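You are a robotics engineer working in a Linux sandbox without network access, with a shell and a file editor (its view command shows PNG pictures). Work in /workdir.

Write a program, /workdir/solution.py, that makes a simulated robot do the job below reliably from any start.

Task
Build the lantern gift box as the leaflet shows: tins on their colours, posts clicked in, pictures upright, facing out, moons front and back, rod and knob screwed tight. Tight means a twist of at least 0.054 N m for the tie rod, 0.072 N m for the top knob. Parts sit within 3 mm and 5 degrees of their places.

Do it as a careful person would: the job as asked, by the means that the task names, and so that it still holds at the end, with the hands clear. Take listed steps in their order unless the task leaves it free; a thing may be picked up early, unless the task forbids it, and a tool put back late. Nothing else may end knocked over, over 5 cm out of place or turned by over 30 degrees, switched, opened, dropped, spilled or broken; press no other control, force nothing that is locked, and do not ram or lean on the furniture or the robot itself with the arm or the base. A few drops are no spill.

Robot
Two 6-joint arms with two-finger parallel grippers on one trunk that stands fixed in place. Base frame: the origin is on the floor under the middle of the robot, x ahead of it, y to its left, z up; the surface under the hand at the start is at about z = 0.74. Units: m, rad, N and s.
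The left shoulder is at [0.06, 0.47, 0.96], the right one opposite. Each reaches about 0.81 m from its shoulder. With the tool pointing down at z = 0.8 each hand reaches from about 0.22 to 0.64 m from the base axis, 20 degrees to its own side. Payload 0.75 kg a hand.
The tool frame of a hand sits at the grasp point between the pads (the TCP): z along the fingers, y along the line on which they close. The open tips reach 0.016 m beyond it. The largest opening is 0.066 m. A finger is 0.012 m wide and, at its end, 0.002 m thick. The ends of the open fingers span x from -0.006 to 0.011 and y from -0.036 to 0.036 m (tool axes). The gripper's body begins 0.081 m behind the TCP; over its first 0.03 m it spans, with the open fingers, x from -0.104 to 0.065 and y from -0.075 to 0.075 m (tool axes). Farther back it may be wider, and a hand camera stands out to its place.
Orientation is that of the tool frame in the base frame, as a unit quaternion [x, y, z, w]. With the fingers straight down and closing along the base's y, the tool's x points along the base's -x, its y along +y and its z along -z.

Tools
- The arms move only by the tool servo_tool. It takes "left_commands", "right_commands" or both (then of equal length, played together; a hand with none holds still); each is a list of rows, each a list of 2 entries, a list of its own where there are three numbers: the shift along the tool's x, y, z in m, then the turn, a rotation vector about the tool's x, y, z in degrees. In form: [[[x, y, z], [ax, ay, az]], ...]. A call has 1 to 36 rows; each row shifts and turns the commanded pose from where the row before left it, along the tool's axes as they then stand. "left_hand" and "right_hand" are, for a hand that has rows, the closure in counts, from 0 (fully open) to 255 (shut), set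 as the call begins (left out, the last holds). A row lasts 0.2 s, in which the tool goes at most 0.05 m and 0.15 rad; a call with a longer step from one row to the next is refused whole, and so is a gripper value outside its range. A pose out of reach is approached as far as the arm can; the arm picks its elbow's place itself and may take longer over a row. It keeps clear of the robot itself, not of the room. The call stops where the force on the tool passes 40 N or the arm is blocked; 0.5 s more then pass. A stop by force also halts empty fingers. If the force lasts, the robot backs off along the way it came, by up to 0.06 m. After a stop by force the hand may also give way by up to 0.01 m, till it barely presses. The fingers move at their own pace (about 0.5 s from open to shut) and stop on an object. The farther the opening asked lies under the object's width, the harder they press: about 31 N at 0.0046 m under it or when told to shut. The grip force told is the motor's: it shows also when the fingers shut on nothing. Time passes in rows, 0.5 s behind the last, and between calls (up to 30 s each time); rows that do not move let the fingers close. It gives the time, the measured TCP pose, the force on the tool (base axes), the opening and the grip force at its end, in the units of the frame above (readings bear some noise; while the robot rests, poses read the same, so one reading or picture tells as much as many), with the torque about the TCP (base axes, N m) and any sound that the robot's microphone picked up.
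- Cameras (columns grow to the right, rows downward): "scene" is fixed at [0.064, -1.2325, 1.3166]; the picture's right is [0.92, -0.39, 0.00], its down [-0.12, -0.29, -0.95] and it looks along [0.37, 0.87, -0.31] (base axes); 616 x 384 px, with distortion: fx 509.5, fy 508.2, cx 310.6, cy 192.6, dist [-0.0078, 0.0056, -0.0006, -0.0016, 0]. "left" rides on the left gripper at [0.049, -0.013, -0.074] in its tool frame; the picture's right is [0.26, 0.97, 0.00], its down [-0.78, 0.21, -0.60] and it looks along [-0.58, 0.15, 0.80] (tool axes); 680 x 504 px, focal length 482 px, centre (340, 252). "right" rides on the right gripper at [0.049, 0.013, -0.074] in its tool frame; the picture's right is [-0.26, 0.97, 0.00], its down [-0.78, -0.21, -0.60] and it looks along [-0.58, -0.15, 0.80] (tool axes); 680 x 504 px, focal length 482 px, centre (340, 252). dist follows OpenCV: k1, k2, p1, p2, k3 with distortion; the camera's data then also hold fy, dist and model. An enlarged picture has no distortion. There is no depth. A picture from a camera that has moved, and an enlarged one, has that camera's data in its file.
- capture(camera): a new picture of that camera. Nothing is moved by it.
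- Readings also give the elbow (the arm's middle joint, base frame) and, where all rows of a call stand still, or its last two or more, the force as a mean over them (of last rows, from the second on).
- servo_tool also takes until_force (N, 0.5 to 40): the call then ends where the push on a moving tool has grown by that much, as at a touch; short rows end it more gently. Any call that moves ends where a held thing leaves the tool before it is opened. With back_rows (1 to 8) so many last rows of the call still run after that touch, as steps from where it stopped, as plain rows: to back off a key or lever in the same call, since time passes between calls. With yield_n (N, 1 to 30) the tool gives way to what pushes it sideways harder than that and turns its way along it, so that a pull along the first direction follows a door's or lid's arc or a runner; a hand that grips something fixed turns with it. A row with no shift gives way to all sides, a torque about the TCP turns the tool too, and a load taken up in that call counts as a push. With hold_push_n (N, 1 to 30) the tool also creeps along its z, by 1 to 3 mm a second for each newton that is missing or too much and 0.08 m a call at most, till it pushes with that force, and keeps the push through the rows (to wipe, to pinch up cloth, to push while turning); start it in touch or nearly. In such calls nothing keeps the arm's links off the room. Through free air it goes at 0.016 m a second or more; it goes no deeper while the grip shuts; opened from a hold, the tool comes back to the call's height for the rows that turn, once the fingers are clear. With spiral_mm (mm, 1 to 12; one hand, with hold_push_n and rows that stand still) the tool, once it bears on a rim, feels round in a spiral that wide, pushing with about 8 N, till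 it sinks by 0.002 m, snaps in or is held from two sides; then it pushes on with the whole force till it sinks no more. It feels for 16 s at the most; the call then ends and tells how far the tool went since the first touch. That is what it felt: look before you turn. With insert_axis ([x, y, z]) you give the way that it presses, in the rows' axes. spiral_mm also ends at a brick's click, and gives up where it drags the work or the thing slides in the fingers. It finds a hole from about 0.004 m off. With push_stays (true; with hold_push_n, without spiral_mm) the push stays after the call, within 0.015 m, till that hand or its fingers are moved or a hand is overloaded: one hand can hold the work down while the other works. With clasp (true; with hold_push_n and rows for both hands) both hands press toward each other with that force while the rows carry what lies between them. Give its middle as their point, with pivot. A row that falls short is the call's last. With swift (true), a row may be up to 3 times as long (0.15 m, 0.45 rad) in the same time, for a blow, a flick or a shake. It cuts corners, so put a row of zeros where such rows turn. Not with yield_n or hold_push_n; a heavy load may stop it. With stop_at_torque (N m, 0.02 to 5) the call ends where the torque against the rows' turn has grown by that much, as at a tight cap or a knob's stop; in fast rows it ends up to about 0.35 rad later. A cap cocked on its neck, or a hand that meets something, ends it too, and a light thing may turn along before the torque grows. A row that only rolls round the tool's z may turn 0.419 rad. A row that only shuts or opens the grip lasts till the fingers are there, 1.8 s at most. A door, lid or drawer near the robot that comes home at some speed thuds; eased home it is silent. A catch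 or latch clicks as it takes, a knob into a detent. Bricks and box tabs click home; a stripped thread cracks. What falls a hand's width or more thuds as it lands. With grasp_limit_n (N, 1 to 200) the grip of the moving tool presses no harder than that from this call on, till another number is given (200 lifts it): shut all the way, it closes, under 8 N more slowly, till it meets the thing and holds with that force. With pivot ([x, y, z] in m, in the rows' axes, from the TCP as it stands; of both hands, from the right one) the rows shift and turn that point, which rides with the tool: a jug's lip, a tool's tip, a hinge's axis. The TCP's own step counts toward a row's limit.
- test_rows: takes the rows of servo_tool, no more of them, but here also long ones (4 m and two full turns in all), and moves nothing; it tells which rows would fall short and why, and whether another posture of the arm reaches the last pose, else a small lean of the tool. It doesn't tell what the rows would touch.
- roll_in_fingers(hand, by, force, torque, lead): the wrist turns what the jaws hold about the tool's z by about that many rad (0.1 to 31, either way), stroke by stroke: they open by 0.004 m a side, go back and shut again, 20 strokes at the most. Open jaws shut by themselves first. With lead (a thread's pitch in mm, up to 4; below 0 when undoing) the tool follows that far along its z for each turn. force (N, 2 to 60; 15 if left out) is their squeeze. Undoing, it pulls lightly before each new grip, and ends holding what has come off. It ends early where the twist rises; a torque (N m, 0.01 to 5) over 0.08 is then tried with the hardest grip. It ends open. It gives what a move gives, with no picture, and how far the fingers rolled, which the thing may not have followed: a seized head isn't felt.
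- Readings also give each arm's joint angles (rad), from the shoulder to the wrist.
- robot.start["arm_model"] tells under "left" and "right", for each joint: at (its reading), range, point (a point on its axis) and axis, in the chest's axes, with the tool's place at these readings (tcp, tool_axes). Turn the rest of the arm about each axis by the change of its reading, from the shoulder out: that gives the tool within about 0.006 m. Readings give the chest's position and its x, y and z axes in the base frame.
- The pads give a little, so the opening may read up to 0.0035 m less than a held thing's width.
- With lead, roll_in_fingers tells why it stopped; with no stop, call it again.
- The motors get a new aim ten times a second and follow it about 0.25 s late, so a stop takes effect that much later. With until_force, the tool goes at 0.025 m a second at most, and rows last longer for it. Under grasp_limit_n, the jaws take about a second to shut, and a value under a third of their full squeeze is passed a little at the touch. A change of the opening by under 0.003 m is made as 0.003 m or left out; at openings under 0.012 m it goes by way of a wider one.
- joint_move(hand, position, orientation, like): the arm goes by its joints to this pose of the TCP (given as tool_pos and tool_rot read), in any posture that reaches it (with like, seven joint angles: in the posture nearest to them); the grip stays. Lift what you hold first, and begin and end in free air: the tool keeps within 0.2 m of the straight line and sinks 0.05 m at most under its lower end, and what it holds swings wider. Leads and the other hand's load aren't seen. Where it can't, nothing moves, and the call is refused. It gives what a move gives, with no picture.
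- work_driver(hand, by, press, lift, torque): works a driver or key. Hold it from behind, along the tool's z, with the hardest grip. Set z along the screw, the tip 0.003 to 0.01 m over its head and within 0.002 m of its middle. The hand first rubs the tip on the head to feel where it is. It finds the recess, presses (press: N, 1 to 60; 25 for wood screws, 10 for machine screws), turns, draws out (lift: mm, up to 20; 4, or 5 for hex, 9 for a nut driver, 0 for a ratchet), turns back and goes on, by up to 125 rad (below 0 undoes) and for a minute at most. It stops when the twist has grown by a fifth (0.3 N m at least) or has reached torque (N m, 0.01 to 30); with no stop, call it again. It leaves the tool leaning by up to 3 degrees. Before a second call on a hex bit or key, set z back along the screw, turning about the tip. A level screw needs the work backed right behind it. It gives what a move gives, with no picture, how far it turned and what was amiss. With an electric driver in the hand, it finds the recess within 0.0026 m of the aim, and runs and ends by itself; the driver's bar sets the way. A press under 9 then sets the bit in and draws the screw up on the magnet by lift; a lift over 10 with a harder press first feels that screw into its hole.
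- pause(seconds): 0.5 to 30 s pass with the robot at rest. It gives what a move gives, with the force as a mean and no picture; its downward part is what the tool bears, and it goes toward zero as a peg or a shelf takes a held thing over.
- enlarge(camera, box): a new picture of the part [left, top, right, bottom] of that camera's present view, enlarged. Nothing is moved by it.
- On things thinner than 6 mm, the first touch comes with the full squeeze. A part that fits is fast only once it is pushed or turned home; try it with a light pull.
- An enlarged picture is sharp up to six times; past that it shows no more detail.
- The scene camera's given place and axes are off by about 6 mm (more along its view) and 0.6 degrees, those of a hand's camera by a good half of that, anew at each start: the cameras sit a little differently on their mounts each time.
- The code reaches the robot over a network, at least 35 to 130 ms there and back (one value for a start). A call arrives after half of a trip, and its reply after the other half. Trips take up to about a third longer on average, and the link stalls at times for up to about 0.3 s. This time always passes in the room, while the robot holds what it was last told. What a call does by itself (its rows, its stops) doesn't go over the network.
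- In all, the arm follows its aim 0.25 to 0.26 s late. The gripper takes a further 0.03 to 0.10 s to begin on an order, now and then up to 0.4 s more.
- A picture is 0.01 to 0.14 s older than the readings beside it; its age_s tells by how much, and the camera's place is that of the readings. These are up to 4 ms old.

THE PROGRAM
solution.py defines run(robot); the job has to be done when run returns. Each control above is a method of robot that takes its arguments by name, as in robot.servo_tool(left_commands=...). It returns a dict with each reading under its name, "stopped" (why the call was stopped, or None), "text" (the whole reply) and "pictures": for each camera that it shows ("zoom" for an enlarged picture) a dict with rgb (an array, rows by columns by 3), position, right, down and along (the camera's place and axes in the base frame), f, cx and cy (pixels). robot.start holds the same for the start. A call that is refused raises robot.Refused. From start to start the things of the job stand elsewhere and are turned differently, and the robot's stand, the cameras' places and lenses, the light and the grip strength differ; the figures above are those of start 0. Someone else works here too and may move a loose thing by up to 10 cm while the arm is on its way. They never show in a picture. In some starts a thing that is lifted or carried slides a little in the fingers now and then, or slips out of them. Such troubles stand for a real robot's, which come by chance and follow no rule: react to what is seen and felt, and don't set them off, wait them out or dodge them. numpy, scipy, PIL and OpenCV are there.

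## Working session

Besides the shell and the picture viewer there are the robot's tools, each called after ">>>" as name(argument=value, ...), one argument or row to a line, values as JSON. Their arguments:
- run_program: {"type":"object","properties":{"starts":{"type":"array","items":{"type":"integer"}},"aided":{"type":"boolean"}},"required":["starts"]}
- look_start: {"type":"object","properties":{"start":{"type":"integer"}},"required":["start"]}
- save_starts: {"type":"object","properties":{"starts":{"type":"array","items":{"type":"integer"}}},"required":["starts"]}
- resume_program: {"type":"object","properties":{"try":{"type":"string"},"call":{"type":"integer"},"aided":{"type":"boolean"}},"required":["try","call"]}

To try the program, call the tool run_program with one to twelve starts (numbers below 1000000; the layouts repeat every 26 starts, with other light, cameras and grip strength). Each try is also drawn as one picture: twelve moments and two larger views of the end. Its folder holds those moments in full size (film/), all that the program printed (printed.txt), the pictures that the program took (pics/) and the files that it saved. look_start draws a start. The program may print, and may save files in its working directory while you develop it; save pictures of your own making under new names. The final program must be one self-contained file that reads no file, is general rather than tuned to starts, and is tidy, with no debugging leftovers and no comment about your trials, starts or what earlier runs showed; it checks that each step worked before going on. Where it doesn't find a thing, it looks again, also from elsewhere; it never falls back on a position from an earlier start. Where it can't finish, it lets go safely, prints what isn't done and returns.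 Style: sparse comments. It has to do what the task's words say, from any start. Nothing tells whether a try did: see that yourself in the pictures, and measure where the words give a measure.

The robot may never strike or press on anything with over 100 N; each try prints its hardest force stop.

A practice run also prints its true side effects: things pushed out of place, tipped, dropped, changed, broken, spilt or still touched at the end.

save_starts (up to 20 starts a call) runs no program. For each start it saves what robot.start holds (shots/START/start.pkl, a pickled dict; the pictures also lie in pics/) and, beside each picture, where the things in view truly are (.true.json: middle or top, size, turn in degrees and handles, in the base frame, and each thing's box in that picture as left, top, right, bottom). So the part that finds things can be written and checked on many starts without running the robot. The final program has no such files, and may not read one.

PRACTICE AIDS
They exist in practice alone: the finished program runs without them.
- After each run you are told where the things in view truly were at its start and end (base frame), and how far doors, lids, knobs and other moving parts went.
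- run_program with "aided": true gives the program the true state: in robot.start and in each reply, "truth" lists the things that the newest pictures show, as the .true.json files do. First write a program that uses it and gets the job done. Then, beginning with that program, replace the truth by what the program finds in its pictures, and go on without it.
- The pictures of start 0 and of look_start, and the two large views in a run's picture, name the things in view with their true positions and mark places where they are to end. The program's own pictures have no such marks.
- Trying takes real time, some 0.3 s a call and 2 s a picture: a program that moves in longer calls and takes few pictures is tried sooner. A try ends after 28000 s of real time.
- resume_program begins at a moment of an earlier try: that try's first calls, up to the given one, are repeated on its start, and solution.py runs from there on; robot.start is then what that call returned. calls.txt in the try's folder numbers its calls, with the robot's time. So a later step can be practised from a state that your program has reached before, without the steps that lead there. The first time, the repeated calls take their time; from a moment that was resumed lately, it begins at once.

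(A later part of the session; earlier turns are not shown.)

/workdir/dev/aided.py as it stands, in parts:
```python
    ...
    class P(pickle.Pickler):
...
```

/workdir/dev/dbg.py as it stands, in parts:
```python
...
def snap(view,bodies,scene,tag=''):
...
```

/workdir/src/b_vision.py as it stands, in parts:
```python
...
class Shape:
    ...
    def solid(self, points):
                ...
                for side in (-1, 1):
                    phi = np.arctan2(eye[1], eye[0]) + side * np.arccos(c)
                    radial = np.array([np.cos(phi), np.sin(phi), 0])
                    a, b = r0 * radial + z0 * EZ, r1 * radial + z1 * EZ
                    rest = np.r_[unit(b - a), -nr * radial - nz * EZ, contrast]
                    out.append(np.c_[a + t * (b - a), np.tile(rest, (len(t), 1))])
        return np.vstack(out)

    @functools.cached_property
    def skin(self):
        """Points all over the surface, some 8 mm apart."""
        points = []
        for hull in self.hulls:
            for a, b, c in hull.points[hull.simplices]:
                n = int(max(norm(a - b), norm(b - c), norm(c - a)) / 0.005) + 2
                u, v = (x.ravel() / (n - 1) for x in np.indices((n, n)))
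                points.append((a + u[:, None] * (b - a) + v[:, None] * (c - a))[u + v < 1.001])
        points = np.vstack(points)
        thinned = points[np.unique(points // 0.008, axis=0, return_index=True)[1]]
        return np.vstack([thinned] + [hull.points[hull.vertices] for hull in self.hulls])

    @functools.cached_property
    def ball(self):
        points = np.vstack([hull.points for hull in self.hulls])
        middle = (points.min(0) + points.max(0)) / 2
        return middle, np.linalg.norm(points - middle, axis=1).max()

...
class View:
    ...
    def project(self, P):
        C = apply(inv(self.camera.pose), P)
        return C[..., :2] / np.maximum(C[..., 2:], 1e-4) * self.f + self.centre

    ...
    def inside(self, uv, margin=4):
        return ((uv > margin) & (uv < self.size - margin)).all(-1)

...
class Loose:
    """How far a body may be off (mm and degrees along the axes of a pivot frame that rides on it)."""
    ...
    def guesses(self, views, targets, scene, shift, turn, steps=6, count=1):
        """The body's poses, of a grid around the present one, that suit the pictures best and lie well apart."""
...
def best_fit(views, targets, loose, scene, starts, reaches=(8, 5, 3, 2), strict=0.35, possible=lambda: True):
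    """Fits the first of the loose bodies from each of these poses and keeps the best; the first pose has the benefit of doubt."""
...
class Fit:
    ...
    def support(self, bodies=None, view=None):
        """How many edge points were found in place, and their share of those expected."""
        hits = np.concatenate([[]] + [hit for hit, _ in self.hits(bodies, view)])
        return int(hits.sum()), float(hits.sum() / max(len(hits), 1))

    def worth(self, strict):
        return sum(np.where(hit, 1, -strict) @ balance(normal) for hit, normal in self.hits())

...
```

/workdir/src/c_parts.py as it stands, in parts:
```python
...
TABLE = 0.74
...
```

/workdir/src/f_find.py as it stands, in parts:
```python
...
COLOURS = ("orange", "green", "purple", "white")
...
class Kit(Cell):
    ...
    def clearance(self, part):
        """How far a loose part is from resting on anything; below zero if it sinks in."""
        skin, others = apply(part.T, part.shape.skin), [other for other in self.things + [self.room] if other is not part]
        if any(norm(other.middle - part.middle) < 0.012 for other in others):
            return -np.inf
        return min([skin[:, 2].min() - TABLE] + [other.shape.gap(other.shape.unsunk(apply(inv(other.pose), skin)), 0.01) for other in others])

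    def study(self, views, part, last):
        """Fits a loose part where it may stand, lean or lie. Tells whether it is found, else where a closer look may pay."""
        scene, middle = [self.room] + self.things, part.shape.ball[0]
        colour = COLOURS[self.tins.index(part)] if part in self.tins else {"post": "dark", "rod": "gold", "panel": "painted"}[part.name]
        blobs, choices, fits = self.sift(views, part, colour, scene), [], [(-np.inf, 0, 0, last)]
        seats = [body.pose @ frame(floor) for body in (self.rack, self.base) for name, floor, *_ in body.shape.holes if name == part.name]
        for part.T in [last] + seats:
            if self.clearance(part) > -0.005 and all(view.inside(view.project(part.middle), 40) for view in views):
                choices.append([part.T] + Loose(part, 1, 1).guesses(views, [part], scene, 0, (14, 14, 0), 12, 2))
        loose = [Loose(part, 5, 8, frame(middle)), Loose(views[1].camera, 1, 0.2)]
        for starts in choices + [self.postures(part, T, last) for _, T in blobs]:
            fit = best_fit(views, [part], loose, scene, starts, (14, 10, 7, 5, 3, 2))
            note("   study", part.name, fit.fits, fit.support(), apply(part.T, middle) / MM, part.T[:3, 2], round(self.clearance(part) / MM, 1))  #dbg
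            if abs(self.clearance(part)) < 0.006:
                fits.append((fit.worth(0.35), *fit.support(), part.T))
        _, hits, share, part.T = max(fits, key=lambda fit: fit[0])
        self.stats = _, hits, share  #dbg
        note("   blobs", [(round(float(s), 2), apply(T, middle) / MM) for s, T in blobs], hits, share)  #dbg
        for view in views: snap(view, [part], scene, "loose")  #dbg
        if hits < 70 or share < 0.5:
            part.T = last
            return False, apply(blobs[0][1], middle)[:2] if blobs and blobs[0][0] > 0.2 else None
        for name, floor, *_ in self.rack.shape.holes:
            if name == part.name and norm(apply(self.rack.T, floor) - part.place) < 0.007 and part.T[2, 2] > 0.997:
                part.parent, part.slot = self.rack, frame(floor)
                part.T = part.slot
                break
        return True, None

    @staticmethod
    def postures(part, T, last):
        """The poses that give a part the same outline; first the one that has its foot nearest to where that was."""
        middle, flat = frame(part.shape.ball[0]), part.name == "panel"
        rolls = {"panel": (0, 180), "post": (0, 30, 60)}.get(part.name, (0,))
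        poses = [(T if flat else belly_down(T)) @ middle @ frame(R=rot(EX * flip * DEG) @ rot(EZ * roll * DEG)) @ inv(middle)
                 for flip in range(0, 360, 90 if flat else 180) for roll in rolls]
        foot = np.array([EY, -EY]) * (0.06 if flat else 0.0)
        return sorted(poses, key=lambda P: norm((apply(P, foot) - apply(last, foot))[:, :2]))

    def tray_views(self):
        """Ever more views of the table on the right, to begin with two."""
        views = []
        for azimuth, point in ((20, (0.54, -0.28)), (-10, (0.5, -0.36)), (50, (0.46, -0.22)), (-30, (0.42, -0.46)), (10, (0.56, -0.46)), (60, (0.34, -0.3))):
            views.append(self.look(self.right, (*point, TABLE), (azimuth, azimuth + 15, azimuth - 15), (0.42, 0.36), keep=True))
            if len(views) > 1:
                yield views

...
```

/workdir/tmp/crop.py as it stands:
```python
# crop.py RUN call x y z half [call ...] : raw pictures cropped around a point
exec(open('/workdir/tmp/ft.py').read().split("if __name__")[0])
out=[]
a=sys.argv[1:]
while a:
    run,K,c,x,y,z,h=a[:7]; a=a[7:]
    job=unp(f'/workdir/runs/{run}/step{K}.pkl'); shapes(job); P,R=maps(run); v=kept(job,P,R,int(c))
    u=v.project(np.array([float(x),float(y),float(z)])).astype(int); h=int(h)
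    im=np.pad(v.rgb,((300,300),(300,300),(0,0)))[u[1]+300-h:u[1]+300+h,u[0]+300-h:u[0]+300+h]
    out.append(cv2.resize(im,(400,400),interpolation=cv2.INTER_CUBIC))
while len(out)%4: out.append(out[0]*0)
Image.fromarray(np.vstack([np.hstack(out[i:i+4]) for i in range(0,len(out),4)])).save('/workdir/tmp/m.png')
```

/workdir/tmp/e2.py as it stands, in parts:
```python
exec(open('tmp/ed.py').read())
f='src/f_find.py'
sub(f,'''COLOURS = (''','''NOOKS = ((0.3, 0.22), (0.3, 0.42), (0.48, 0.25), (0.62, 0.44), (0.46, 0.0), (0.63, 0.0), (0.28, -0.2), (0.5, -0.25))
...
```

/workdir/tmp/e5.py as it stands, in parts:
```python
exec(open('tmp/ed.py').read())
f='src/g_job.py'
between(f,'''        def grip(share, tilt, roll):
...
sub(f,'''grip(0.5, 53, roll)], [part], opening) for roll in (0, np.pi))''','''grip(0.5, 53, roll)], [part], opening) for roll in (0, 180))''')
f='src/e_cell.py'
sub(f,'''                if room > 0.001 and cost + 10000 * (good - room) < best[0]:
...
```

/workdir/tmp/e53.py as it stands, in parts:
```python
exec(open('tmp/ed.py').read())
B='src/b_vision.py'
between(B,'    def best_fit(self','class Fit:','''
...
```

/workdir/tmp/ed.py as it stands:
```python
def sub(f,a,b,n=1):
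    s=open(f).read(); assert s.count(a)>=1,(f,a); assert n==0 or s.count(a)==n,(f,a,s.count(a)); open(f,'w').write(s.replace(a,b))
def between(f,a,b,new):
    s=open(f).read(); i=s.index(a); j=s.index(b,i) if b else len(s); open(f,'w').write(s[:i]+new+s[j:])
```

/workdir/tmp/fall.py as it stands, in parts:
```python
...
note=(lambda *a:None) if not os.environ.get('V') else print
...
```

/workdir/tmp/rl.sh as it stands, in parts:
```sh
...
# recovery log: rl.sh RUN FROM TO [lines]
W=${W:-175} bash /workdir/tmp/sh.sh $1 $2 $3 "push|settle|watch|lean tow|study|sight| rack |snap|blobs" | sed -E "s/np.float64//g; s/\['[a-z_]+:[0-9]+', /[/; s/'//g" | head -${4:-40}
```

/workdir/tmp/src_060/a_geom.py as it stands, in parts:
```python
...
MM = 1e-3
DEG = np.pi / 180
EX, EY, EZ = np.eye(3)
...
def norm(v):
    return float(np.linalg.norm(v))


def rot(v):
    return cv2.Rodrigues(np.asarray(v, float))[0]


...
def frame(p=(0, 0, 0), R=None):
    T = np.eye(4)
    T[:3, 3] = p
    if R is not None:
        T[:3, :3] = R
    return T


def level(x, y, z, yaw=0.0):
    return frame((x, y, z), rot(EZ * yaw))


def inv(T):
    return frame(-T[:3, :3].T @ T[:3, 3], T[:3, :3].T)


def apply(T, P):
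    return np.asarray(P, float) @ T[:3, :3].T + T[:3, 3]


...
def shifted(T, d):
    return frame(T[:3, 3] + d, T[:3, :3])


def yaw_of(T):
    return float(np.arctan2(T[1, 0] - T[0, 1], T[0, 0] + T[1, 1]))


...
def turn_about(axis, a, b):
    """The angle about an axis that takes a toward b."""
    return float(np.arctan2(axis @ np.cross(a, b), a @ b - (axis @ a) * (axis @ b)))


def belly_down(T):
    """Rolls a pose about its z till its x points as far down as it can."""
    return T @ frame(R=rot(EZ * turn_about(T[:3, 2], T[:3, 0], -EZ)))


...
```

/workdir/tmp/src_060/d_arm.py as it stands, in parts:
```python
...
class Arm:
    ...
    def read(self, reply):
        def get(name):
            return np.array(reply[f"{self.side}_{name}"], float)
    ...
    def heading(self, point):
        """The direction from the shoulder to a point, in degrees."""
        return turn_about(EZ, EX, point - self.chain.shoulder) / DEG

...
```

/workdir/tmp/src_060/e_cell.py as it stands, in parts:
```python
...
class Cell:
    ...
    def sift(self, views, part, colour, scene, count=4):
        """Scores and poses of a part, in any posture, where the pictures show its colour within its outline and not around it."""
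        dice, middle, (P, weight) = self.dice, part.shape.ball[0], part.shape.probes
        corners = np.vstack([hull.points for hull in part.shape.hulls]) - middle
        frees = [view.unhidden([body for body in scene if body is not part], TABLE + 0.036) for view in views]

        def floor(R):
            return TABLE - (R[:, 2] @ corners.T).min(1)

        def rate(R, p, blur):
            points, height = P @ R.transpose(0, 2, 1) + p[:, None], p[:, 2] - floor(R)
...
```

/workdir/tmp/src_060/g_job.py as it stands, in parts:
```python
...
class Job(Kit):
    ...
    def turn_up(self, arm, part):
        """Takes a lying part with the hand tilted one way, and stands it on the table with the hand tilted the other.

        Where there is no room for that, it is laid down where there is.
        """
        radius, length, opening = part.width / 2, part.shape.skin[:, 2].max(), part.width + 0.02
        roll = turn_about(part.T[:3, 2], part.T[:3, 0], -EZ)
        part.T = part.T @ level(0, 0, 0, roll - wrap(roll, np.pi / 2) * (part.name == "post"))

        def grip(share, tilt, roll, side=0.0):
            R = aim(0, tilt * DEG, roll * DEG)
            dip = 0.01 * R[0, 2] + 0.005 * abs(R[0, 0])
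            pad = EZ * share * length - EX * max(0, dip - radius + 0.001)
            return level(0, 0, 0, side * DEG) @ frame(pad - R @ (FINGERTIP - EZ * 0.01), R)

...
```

```bash
cd /workdir && cat > tmp/e1.py <<'E'
exec(open('/workdir/tmp/ed.py').read())
F='src/f_find.py'
between(F,'    def study(self, views, part, last):','    def tray_views(','''    def study(self, views, part, last):
        """Fits a loose part where it may stand, lean or lie. Tells whether it is found, else where a closer look may pay."""
        scene, core = [self.room] + self.things, frame(part.shape.core)
        colour = COLOURS[self.tins.index(part)] if part in self.tins else {"post": "dark", "rod": "gold", "panel": "painted"}[part.name]
        blobs, loose = self.sift(views, part, colour, scene), [Loose(part, 5, 8, core), Loose(views[1].camera, 1, 0.2)]

        def fitted(starts):
            fit = best_fit(views, [part], loose, scene, starts, (14, 10, 7, 5, 3, 2))
            note("   study", part.name, fit.fits, fit.support(), part.middle / MM, part.T[:3, 2], round(self.clearance(part) / MM, 1))  #dbg
            return (fit.worth(0.35), *fit.support(), part.T) if abs(self.clearance(part)) < 0.006 else (-np.inf, 0, 0, last)

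        def near(T, shift, turn, pivot=None):
            part.T = T
            return Loose(part, 1, 1, pivot).guesses(views, [part], scene, shift, turn, 6, 2)
        seats = [body.pose @ frame(floor) for body in (self.rack, self.base) for name, floor, *_ in body.shape.holes if name == part.name]
        choices = [[T] + near(T, 0, (15, 15, 0)) for T in seats if views[1].inside(views[1].project(apply(T, part.shape.core)), 40)]
        for T in [last] + [T for score, T in blobs if score > 0.2]:
            choices += [near(level(*(T @ core)[:2, 3], TABLE + z, yaw_of(T)), (24, 24, 0), (0, 0, 40 * (part.name == "post"))) for z in (0, 0.029)]
        for _, T in blobs:
            choices.append([start for P in self.postures(part, T, last, False) for start in [P] + near(P, 12, 0, core)])
        best = max(map(fitted, choices), key=lambda fit: fit[0])
        _, hits, share, part.T = max(best, fitted(self.postures(part, best[3], last)), key=lambda fit: fit[0] - 0.5 * (fit is best))
        self.stats = _, hits, share  #dbg
        note("   blobs", [(round(float(s), 2), (T @ core)[:3, 3] / MM) for s, T in blobs], hits, share)  #dbg
        for view in views: snap(view, [part], scene, "loose")  #dbg
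        if hits < 70 or share < 0.55:
            part.T = last
            return False, (blobs[0][1] @ core)[:2, 3] if blobs and blobs[0][0] > 0.2 else None
        for name, floor, *_ in self.rack.shape.holes:
            if name == part.name and norm(apply(self.rack.T, floor) - part.place) < 0.007 and part.T[2, 2] > 0.997:
                part.parent, part.slot = self.rack, frame(floor)
                part.T = part.slot
                break
        return True, None

    @staticmethod
    def postures(part, T, last, flips=True):
        """The poses that give a part the same outline; first the one that has its foot nearest to where that was."""
        core, flat = frame(part.shape.core), part.name == "panel"
        rolls = {"panel": (0, 180), "post": (0, 30, 60)}.get(part.name, (0,))
        poses = [(T if flat or flips else belly_down(T)) @ core @ frame(R=rot(EX * flip * DEG) @ rot(EZ * roll * DEG)) @ inv(core)
                 for flip in range(0, 360 if flips else 1, 90 if flat else 180) for roll in rolls]
        foot = np.array([EY, -EY]) * (0.06 if flat else 0.0)
        return sorted(poses, key=lambda P: norm((apply(P, foot) - apply(last, foot))[:, :2]) - 0.01 * P[2, 2])

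''')
F='src/b_vision.py'
between(F,'''    @functools.cached_property
    def probes''','        inner = ','''    @functools.cached_property
    def core(self):
        """The middle of the first and largest solid."""
        return self.solids[0][1]

    @functools.cached_property
    def probes(self):
        """Points about the core, within its outline seen along x and just around it, and their weights."""
        _, y, z = np.ptp(self.hulls[0].points, axis=0) / 2
''')
F='src/e_cell.py'
sub(F,"self.dice, part.shape.ball[0], part.shape.probes","self.dice, part.shape.core, part.shape.probes")
F='src/g_job.py'
sub(F,"roll = turn_about(part.T[:3, 2], part.T[:3, 0], -EZ)","roll = turn_about(part.T[:3, 2], part.T[:3, 0], 0.05 * rot(EZ * (arm.heading(part.place) + 4 * self.stray) * DEG)[:, 0] - EZ)")
E
python tmp/e1.py && grep -n -A6 "def belly_down" src/a_geom.py && python build.py dev/aided.py dev/full.py && (python tmp/fall.py 060_start{22,1,3,7,12,27} > tmp/o1.txt 2>&1 &) ; python tmp/fall.py 060_start{6,28,24,0,2,9} > tmp/o2.txt 2>&1; sleep 5; cat tmp/o1.txt tmp/o2.txt | cut -c1-150
```

```text
110:def belly_down(T):
111-    """Rolls a pose about its z till its x points as far down as it can."""
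112-    return T @ frame(R=rot(EZ * turn_about(T[:3, 2], T[:3, 0], -EZ)))
113-
114-
115-def adjoint(T):
116-    """Carries twists given in the frame T over to the frame that T is given in."""
22 106 tin was Fals now True [  7.47 262.     0.74] err [-3. -2. -0.] [-0. -0.  1.] rack  2
22 110 tin was Fals now True [  7.16 241.     0.72] err [-3. -2. -0.] [-0. -0.  1.] rack  2
1 84 tin was Fals now True [  7.47 250.     0.74] err [-5.  3. -0.] [-0. -0.  1.] rack  2
1 88 tin was Fals now True [  7.22 250.     0.73] err [-5.  3. -0.] [-0. -0.  1.] rack  3
1 517 tin was Fals now False [  2.07 153.     0.38] err [0.26 0.05] [-0. -0.  1.] None  2
1 521 tin was Fals now True [  7.28 261.     0.75] err [-1.  1.  2.] [0.13 0.38 0.91] None 0.6 3
3 83 tin was True now False [  0.58 119.     0.3 ] err [0.46 0.33] [ 0. -0.  1.] None  5
3 144 tin was Fals now False [0. 0. 0.] err [0.3  0.03] [ 0. -0.  1.] None  2
7 85 tin was Fals now True [  8.11 274.     0.78] err [-4.  5.  0.] [-0.  0.  1.] rack  2
7 89 tin was Fals now True [  7.03 249.     0.7 ] err [-4.  5.  0.] [-0.  0.  1.] rack  2
12 91 tin was Fals now True [  6.31 229.     0.65] err [ 4. -1. -0.] [ 0. -0.  1.] rack  2
12 95 tin was Fals now True [  7.6  270.     0.75] err [ 4. -1. -0.] [ 0. -0.  1.] rack  2
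12 578 tin was True now True [  9.73 348.     0.89] err [ 6. -2.  1.] [ 0.76 -0.64 -0.01] None 1.0 3
12 666 tin was True now True [  8.74 368.     0.88] err [ 5. -1.  0.] [-0.56  0.83 -0.01] None -1.9 3
12 739 tin was Fals now True [  8.12 210.     0.84] err [ 5. -2.  1.] [ 0.21 -0.    0.98] None -0.8 3
12 743 tin was Fals now True [  7.92 245.     0.79] err [ 6. -3.  1.] [0.2  0.   0.98] None -0.4 3
27 110 tin was Fals now True [  4.7  193.     0.58] err [-2.  3. -0.] [ 0. -0.  1.] rack  2
27 114 tin was Fals now False [  4.06 185.     0.54] err [0.46 0.22] [0. 0. 1.] None  2
6 87 tin was True now True [  7.81 275.     0.82] err [-0. -4.  1.] [ 0.69 -0.72 -0.01] None 0.9 3
6 176 tin was True now True [  5.14 202.     0.6 ] err [-2. -2. -0.] [0. 0. 1.] rack  3
6 188 tin was Fals now True [  6.41 225.     0.67] err [-2. -2. -0.] [0. 0. 1.] rack  3
6 476 tin was True now True [  7.15 319.     0.87] err [-0. -3.  1.] [ 0.9  -0.01  0.44] None -0.2 5
6 595 post was Fals now True [  4.74 213.     0.66] err [ 0. -5.  0.] [-0.  0.  1.] None 0.3 9
6 599 post was True now True [  4.34 250.     0.69] err [-1. -4.  0.] [-0.  0.  1.] None 0.3 7
6 725 rod was True now False [ 1.15 41.    0.34] err [0.29 0.14] [0. 0. 1.] None  2
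6 738 rod was True now False [  1.59 150.     0.51] err [0.22 0.08] [0. 0. 1.] None  2
28 111 tin was Fals now True [ 10.53 394.     0.9 ] err [ 4.  2. -1.] [-0.7   0.64  0.31] None 0.9 3
28 115 tin was Fals now True [  9.95 375.     0.88] err [5. 2. 1.] [-0.7   0.64  0.31] None 1.9 3
28 304 tin was Fals now True [  5.95 217.     0.64] err [ 1.  3. -0.] [-0.  0.  1.] rack  3
28 308 tin was Fals now True [  6.34 236.     0.67] err [ 1.  3. -0.] [-0.  0.  1.] rack  2
28 768 tin was Fals now True [  9.34 293.     0.93] err [4. 2. 1.] [-0.17 -0.24  0.96] None 0.2 3
28 772 tin was Fals now True [  8.63 265.     0.97] err [3. 2. 1.] [-0.17 -0.24  0.96] None -0.0 2
24 117 tin was Fals now True [  9.47 344.     0.83] err [ 2.  2. -1.] [-0. -0.  1.] None -0.8 3
24 121 tin was Fals now True [  8.79 333.     0.79] err [ 2.  2. -0.] [-0. -0.  1.] None -0.1 2
24 353 tin was True now True [  6.7  187.     0.81] err [ 3.  3. -0.] [ 1.    0.03 -0.01] None -0.7 2
24 418 tin was True now True [ 10.48 389.     0.94] err [1. 3. 1.] [ 0.92 -0.4  -0.  ] None 1.2 2
24 490 post was Fals now True [  5.09 304.     0.81] err [2. 3. 0.] [0.19 0.02 0.98] None 0.4 5
24 494 post was True now True [  6.95 352.     0.89] err [ 2.  3. -0.] [0.19 0.02 0.98] None -0.2 5
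0 79 tin was Fals now False [ 0.68 12.    0.57] err [ 0.42 -0.18] [ 0. -0.  1.] None  2
0 84 tin was Fals now False [ 0.57 26.    0.41] err [ 0.41 -0.19] [ 0. -0.  1.] None  3
0 167 tin was True now True [  7.74 282.     0.87] err [ 1. -0.  1.] [ 0.55  0.83 -0.01] None 0.6 3
0 187 tin was True now True [  6.37 260.     0.83] err [ 0. -0.  0.] [ 0.64  0.77 -0.01] None -0.5 2
0 288 tin was Fals now True [  9.41 318.     0.87] err [ 0. -0.  0.] [ 0.01 -0.01 -1.  ] None 0.5 2
0 292 tin was Fals now True [  9.42 331.     0.84] err [ 1. -1.  0.] [ 0.01  0.   -1.  ] None 0.5 2
2 91 tin was Fals now True [  4.8  176.     0.91] err [3. 5. 3.] [-0.37  0.93  0.02] None 1.2 2
2 95 tin was True now True [  6.35 177.     0.84] err [4. 4. 1.] [-0.36  0.93  0.  ] None 0.2 3
2 179 tin was Fals now True [  6.02 231.     0.67] err [ 2.  6. -0.] [ 0. -0.  1.] rack  2
2 183 tin was Fals now True [  6.6  219.     0.69] err [ 2.  6. -0.] [ 0. -0.  1.] rack  2
2 241 tin was Fals now True [  7.55 272.     0.75] err [ 1.  5. -0.] [ 0. -0.  1.] rack  2
2 245 tin was Fals now True [  6.57 248.     0.69] err [ 1.  5. -0.] [ 0. -0.  1.] rack  2
2 373 post was Fals now True [  5.1  350.     0.89] err [ 16.  67. -81.] [ 0.91  0.4  -0.01] None -0.5 6
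2 377 post was True now True [  4.76 324.     0.9 ] err [ 4.  3. -1.] [ 0.91  0.4  -0.01] None -1.1 6
9 108 tin was True now True [  8.06 337.     0.86] err [-6.  4.  0.] [-0.04 -1.   -0.02] None -0.5 2
9 136 tin was True now True [  9.38 349.     0.9 ] err [-8.  4.  1.] [ 0.89  0.46 -0.02] None 0.1 2
9 228 tin was True now True [  7.95 265.     0.9 ] err [-6.  3.  1.] [-1.   -0.03  0.  ] None 1.3 2
9 379 post was Fals now True [  6.93 299.     0.84] err [-6.  7.  0.] [-0. -0.  1.] rack  5
9 383 post was True now True [  6.65 315.     0.78] err [-6.  7.  0.] [-0. -0.  1.] rack  5
9 504 post was Fals now True [  6.19 418.     0.98] err [-5.  4. -1.] [-0.66 -0.75 -0.  ] None -1.3 6
9 508 post was Fals now True [  6.05 407.     0.93] err [-5.  4. -1.] [-0.66 -0.75 -0.  ] None -0.8 5
9 601 rod was Fals now False [ 0.88 97.    0.44] err [ 0.43 -0.26] [ 0. -0.  1.] None  2
9 606 rod was Fals now False [0.24 4.   0.57] err [ 0.44 -0.29] [ 0. -0.  1.] None  2
```

```bash
cd /workdir && python tmp/crop.py 060_start3 4 81 .481 .325 .787 170 060_start3 4 83 .481 .325 .787 170 060_start1 5 515 .256 .043 .8 170 060_start1 5 517 .256 .043 .8 170 060_start6 12 723 .2 0 .827 250 060_start6 12 725 .2 0 .827 250 060_start12 12 2017 .2 0 .827 250 060_start12 12 2019 .2 0 .827 250; grep -a -A12 "DROP rod" runs/060_start9/log.txt | grep -a -v viewpoint | cut -c1-150 | head -8; grep -a "TRUTH.*rod" runs/060_start9/log.txt | head -5 | cut -c1-150
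```

```text
[583] DROP rod end [0.28 0.   0.86]
[585] RETRY the rod was dropped on purpose ['place_rod:2272', 'travel:1246', 'follow:2660']
 [ 0.26  0.2   1.06]]
[593]    seated rod (19, 0.12) [-0.82  0.12 -0.01 -0.08 -0.61 -0.  ] [ 0.75  0.6  -0.35  0.08 -0.   -0.05]
 [ 0.08  0.01  1.06]]
[595]    seated rod (22, 0.13) [ 0.05 -0.34  0.12  0.11 -0.04 -0.  ] [ 0.46  0.14 -0.17  0.04  0.03 -0.06]
 [ 0.27  0.3   1.13]]
[597]    sight left rack 346 1.0 [ 0.41 -0.38  0.23 -0.06 -0.02 -0.05]
[601]    TRUTH (False, array([ 0.43, -0.26])) tie rod [0.21, -0.015, 0.823] -74.0 err [70.84 17.55 56.41] axis [0. 0. 1.] None
[606]    TRUTH (False, array([ 0.44, -0.29])) tie rod [0.21, -0.015, 0.823] -74.0 err [70.84 17.55 56.41] axis [0. 0. 1.] None
[611]    TRUTH (False, array([ 0.44, -0.19])) tie rod [0.21, -0.015, 0.823] -73.0 err [70.84 17.55 56.41] axis [0. 0. 1.] None
[616]    TRUTH (False, array([ 0.45, -0.32])) tie rod [0.21, -0.015, 0.823] -73.0 err [70.84 17.55 56.41] axis [0. 0. 1.] None
[620]    TRUTH (False, array([0.19, 0.05])) tie rod [0.21, -0.015, 0.823] -73.0 err [70.84 17.55 56.41] axis [0. 0. 1.] None
```

View /workdir/tmp/m.png

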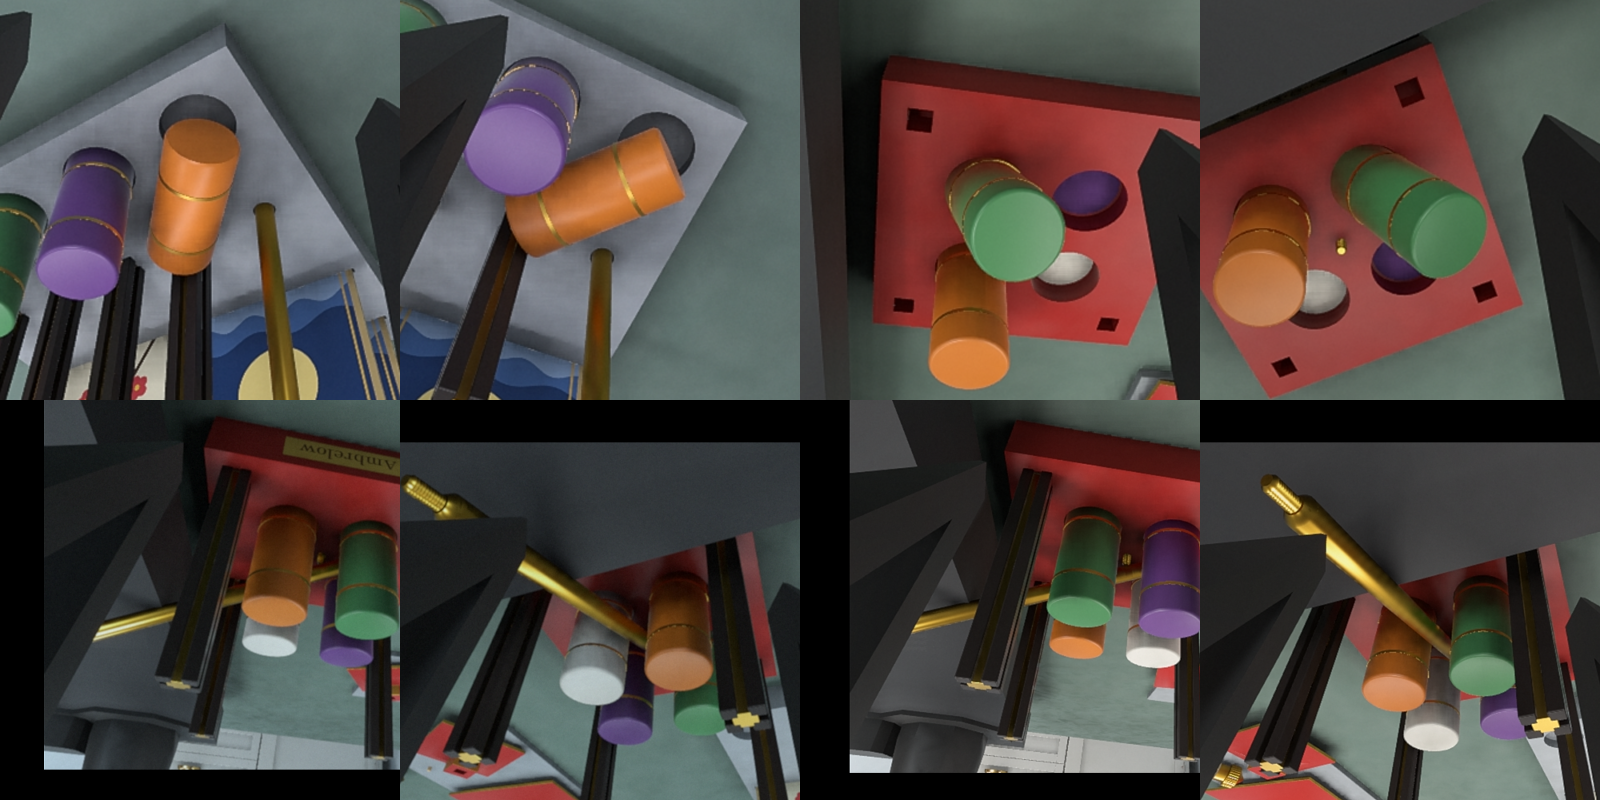

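```bash
cd /workdir && V=1 C=83 python tmp/fall.py 060_start3 | sed -E 's/np.float64//g' | cut -c1-170; V=1 C=517 python tmp/fall.py 060_start1 | sed -E 's/np.float64//g' | cut -c1-170
```

```text
   study tin [0.1, 4.9, -0.2] (137, 0.7611111111111111) [448.08 206.46 799.19] [-0.02 -0.02  1.  ] -12.9
   study tin [-0.8, 1.4, 0.1] (71, 0.3497536945812808) [457.83 275.01 797.88] [-0.17 -0.06  0.98] -inf
   study tin [-0.5, 0.7, -0.4] (90, 0.3333333333333333) [457.7  336.64 789.89] [-0.17 -0.12  0.98] -11.6
   study tin [2.2, 2.1] (107, 0.39338235294117646) [459.89 335.5  784.96] [-0.03 -0.02  1.  ] -13.5
   study tin [0.9, 0.6] (120, 0.293398533007335) [446.27 344.51 810.09] [0.   0.03 1.  ] 1.2
   study tin [2.2, 1.5] (105, 0.3888888888888889) [460.44 335.06 783.97] [-0.04 -0.02  1.  ] -13.5
   study tin [1.0, 0.6] (122, 0.2975609756097561) [447.98 343.51 808.14] [0.03 0.01 1.  ] -0.4
   study tin [1.9, 0.6] (105, 0.36713286713286714) [460.32 335.13 784.65] [-0.04 -0.02  1.  ] -13.5
   study tin [1.1, 0.4] (123, 0.3037037037037037) [446.71 344.22 809.66] [0.01 0.02 1.  ] 0.9
   study tin [1.5, 1.5] (87, 0.4142857142857143) [477.79 319.7  782.54] [-0.05 -0.02  1.  ] -12.2
   study tin [0.5, 1.0] (129, 0.33161953727506427) [458.78 335.14 808.41] [-0.03 -0.03  1.  ] -0.7
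   study tin [1.3, 1.0] (99, 0.34375) [459.57 335.76 785.19] [-0.05 -0.    1.  ] -13.5
   study tin [0.9, 0.6] (118, 0.2972292191435768) [446.77 344.33 809.31] [-0.01  0.    1.  ] 0.9
   study tin [0.9, 1.0, 1.8] (131, 0.3898809523809524) [464.26 333.05 781.57] [ 0.28 -0.48  0.83] -12.7
   study tin [1.3, 1.3, 0.4] (80, 0.34782608695652173) [454.01 341.47 783.03] [-0.37  0.06  0.93] -13.5
   study tin [1.0, 0.3, 0.1] (100, 0.3546099290780142) [479.4  320.21 779.32] [ 0.56 -0.65  0.52] -13.4
   study tin [0.9, 0.8, 0.6] (123, 0.32114882506527415) [447.48 336.03 808.1 ] [-0.08 -0.37  0.93] -4.7
   study tin [0.9, 0.5] (119, 0.3005050505050505) [459.47 334.67 806.03] [-0.02 -0.04  1.  ] -3.1
   blobs [(0.82, array([464.46, 327.27, 794.63])), (0.82, array([451.49, 343.69, 786.03])), (0.8, array([479.3 , 322.56, 779.31])), (0.78, array([447.71, 335.15, 807.66])
3 83 tin was True now False [  0.58 119.     0.3 ] err [0.46 0.33] [ 0. -0.  1.] None  3
   study tin [0.3, 0.0, 0.0] (0, 0.0) [463.8  154.17 798.66] [-0. -0.  1.] -inf
   study tin [0.8, 2.3, 2.0] (153, 0.3923076923076923) [256.09  40.46 805.  ] [0.23 0.26 0.94] -0.3
   study tin [6.2, 4.8, -0.9] (206, 0.6518987341772152) [247.24 -26.03 802.02] [ 0.07 -0.03  1.  ] -inf
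   study tin [-0.7, 0.4, -0.3] (75, 0.2808988764044944) [303.66 -25.26 796.45] [-0.18  0.08  0.98] -7.6
   study tin [-0.3, -0.8, -0.3] (76, 0.23529411764705882) [305.16  34.61 798.28] [-0.01  0.13  0.99] -4.9
   study tin [0.8, 1.8] (75, 0.373134328358209) [251.94  38.73 776.98] [-0.06  0.04  1.  ] -14.6
   study tin [0.2, 1.3] (128, 0.3386243386243386) [253.02  40.63 811.46] [0.05 0.04 1.  ] -4.7
   study tin [0.9, 0.4] (69, 0.3209302325581395) [265.41  34.4  784.53] [-0.02  0.04  1.  ] -15.0
   study tin [0.8, 0.0] (96, 0.2711864406779661) [257.51  52.53 807.48] [0.02 0.06 1.  ] -8.6
   study tin [3.1, 2.3, 2.4] (135, 0.42586750788643535) [258.28  44.75 809.32] [-0.01  0.42  0.91] -7.5
   study tin [1.7, 2.1] (153, 0.375) [256.64  41.95 808.77] [-0.23 -0.26 -0.94] 3.5
   blobs [(0.8, array([255.3 ,  46.92, 818.19]))] 153 0.375
1 517 tin was Fals now False [  2.07 153.     0.38] err [0.26 0.05] [-0. -0.  1.] None  2
```

```bash
cd /workdir && cat > tmp/e1.py <<'E'
exec(open('/workdir/tmp/ed.py').read())
F='src/f_find.py'
between(F,'        def near(T, shift, turn, pivot=None):','        best = max(map','''        def near(T, shift, turn, pivot=None):
            part.T = T
            return Loose(part, 1, 1, pivot).guesses(views, [part], scene, shift, turn, 6)
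        seats = [body.pose @ frame(floor) for body in (self.rack, self.base) for name, floor, *_ in body.shape.holes if name == part.name]
        choices = [[T] + near(T, 0, (15, 15, 0)) + near(shifted(T, EZ * 0.007), (8, 8, 0), (25, 25, 0))
                   for T in seats if views[1].inside(views[1].project(apply(T, part.shape.core)), 40)]
        for _, T in blobs:
            choices.append([start for P in self.postures(part, T, last, False) for start in [P] + near(P, 12, 0, core)])
        stances = [np.eye(3)] + [rot(EZ * yaw * DEG) @ rot(EY * np.pi / 2) for yaw in range(0, 180, 30)]
        for T, R, z in itertools.product([last] + [T for score, T in blobs if score > 0.2], stances, (0, 0.029)):
            height = TABLE + z - ((part.shape.skin - part.shape.core) @ R[2]).min()
            choices.append(near(frame((*(T @ core)[:2, 3], height), R) @ inv(core), (21, 21, 0), (0, 0, 15), core @ frame(R=R.T)))
''')
sub(F,"        _, hits, share, part.T = max(best, fitted","        worth, hits, share, part.T = max(best, fitted")
sub(F,"self.stats = _, hits","self.stats = worth, hits")
sub(F,"if hits < 70 or share < 0.55:","if hits < 70 or share < 0.5 or worth < 2.5:")
E
python tmp/e1.py && python build.py dev/aided.py dev/full.py && (python tmp/fall.py 060_start{22,1,3,7,12,27} > tmp/o1.txt 2>&1 &) ; python tmp/fall.py 060_start{6,28,24,0,2,9} > tmp/o2.txt 2>&1; sleep 5; cat tmp/o1.txt tmp/o2.txt | cut -c1-150 | awk '$7=="False" || $3!="tin" || NR%6==0'
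```

```text
Still running in the background as job /tmp/bash_jobs.1000/af1b474eab53 (pid 14914).
```

```bash
cd /workdir && sleep 100; cat tmp/o1.txt tmp/o2.txt | cut -c1-150 | awk '$7=="False" || $3!="tin" || NR%6==0'; cat src/a_geom.py | sed -n 40,131p
```

```text
1 521 tin was Fals now True [  6.39 233.     0.67] err [-1. -0.  1.] [0.13 0.38 0.92] None -0.5 10
3 144 tin was Fals now False [0. 0. 0.] err [0.3  0.03] [ 0. -0.  1.] None  11
12 95 tin was Fals now True [  7.6  270.     0.75] err [ 4. -1. -0.] [ 0. -0.  1.] rack  11
27 114 tin was Fals now True [  4.7  199.     0.58] err [-2.  3. -0.] [ 0. -0.  1.] rack  15
6 595 post was Fals now True [  4.86 222.     0.68] err [ 0. -5.  0.] [-0.    0.01  1.  ] None 0.3 16
6 599 post was True now True [  4.32 250.     0.69] err [-1. -4.  0.] [-0.  0.  1.] None 0.3 20
6 725 rod was True now False [  1.28 155.     0.58] err [0.29 0.14] [0. 0. 1.] None  6
6 738 rod was True now False [  1.06 110.     0.48] err [0.22 0.08] [0. 0. 1.] None  8
28 308 tin was Fals now True [  6.77 228.     0.69] err [ 1.  3. -0.] [-0.  0.  1.] rack  13
24 418 tin was True now True [ 10.48 389.     0.94] err [1. 3. 1.] [ 0.92 -0.4  -0.  ] None 1.2 11
24 490 post was Fals now True [  5.09 304.     0.81] err [2. 3. 0.] [0.19 0.02 0.98] None 0.4 15
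24 494 post was True now True [  7.05 354.     0.9 ] err [ 2.  3. -0.] [0.19 0.02 0.98] None -0.2 14
0 79 tin was Fals now False [ 1.08 48.    0.43] err [ 0.42 -0.18] [ 0. -0.  1.] None  12
0 84 tin was Fals now False [ 0.57 26.    0.41] err [ 0.41 -0.19] [ 0. -0.  1.] None  11
0 187 tin was True now True [  6.57 264.     0.84] err [ 0. -0.  0.] [ 0.64  0.77 -0.01] None -0.4 16
2 183 tin was Fals now True [  6.6  219.     0.69] err [ 2.  6. -0.] [ 0. -0.  1.] rack  22
2 373 post was Fals now True [  4.98 345.     0.89] err [ 16.  67. -81.] [ 0.92  0.4  -0.01] None -0.6 32
2 377 post was True now True [  4.76 324.     0.9 ] err [ 4.  3. -1.] [ 0.91  0.4  -0.01] None -1.1 34
9 136 tin was True now True [  9.58 363.     0.9 ] err [-8.  4.  1.] [ 0.89  0.46 -0.02] None 0.0 15
9 379 post was Fals now True [  6.93 299.     0.84] err [-6.  7.  0.] [-0. -0.  1.] rack  22
9 383 post was True now True [  6.65 315.     0.78] err [-6.  7.  0.] [-0. -0.  1.] rack  29
9 504 post was Fals now True [  6.19 418.     0.98] err [-5.  4. -1.] [-0.66 -0.75 -0.  ] None -1.3 32
9 508 post was Fals now True [  6.25 410.     0.93] err [-5.  4. -1.] [-0.66 -0.75 -0.  ] None -0.8 24
def norm(v):
    return float(np.linalg.norm(v))


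def rot(v):
    return cv2.Rodrigues(np.asarray(v, float))[0]


def rotvec(R):
    return Rotation.from_matrix(R[:3, :3]).as_rotvec()


def frame(p=(0, 0, 0), R=None):
    T = np.eye(4)
    T[:3, 3] = p
    if R is not None:
        T[:3, :3] = R
    return T


def level(x, y, z, yaw=0.0):
    return frame((x, y, z), rot(EZ * yaw))


def inv(T):
    return frame(-T[:3, :3].T @ T[:3, 3], T[:3, :3].T)


def apply(T, P):
    return np.asarray(P, float) @ T[:3, :3].T + T[:3, 3]


def twist(x):
    return frame(x[:3], rot(x[3:]))


def untwist(T):
    return np.r_[T[:3, 3], rotvec(T)]


def rigid(T):
    return twist(untwist(T))


def shifted(T, d):
    return frame(T[:3, 3] + d, T[:3, :3])


def yaw_of(T):
    return float(np.arctan2(T[1, 0] - T[0, 1], T[0, 0] + T[1, 1]))


def wrap(a, period=2 * np.pi):
    return (a + period / 2) % period - period / 2


def angle(a, b):
    return float(np.arccos(np.clip(unit(a) @ unit(b), -1, 1)))


def swing(a, b):
    """The least rotation that takes direction a to b."""
    return rot(unit(np.cross(a, b)) * angle(a, b))


def turn_about(axis, a, b):
    """The angle about an axis that takes a toward b."""
    return float(np.arctan2(axis @ np.cross(a, b), a @ b - (axis @ a) * (axis @ b)))


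def belly_down(T):
    """Rolls a pose about its z till its x points as far down as it can."""
    return T @ frame(R=rot(EZ * turn_about(T[:3, 2], T[:3, 0], -EZ)))


def adjoint(T):
    """Carries twists given in the frame T over to the frame that T is given in."""
    R = T[:3, :3]
    return np.block([[R, np.cross(T[:3, 3], R.T).T], [np.zeros((3, 3)), R]])


def spread(shift, turn):
    return np.r_[np.broadcast_to(shift, 3) * MM, np.broadcast_to(turn, 3) * DEG]


def aim(heading, tilt=0.0, roll=0.0):
    """Tool axes: fingers down, then tilted out toward the heading, then rolled."""
    return rot(EZ * heading) @ rot(-EY * tilt) @ np.diag([-1.0, 1.0, -1.0]) @ rot(EZ * roll)


def blend(A, B, s):
    return frame(A[:3, 3] + s * (B[:3, 3] - A[:3, 3]), A[:3, :3] @ rot(s * rotvec(A[:3, :3].T @ B[:3, :3])))
```

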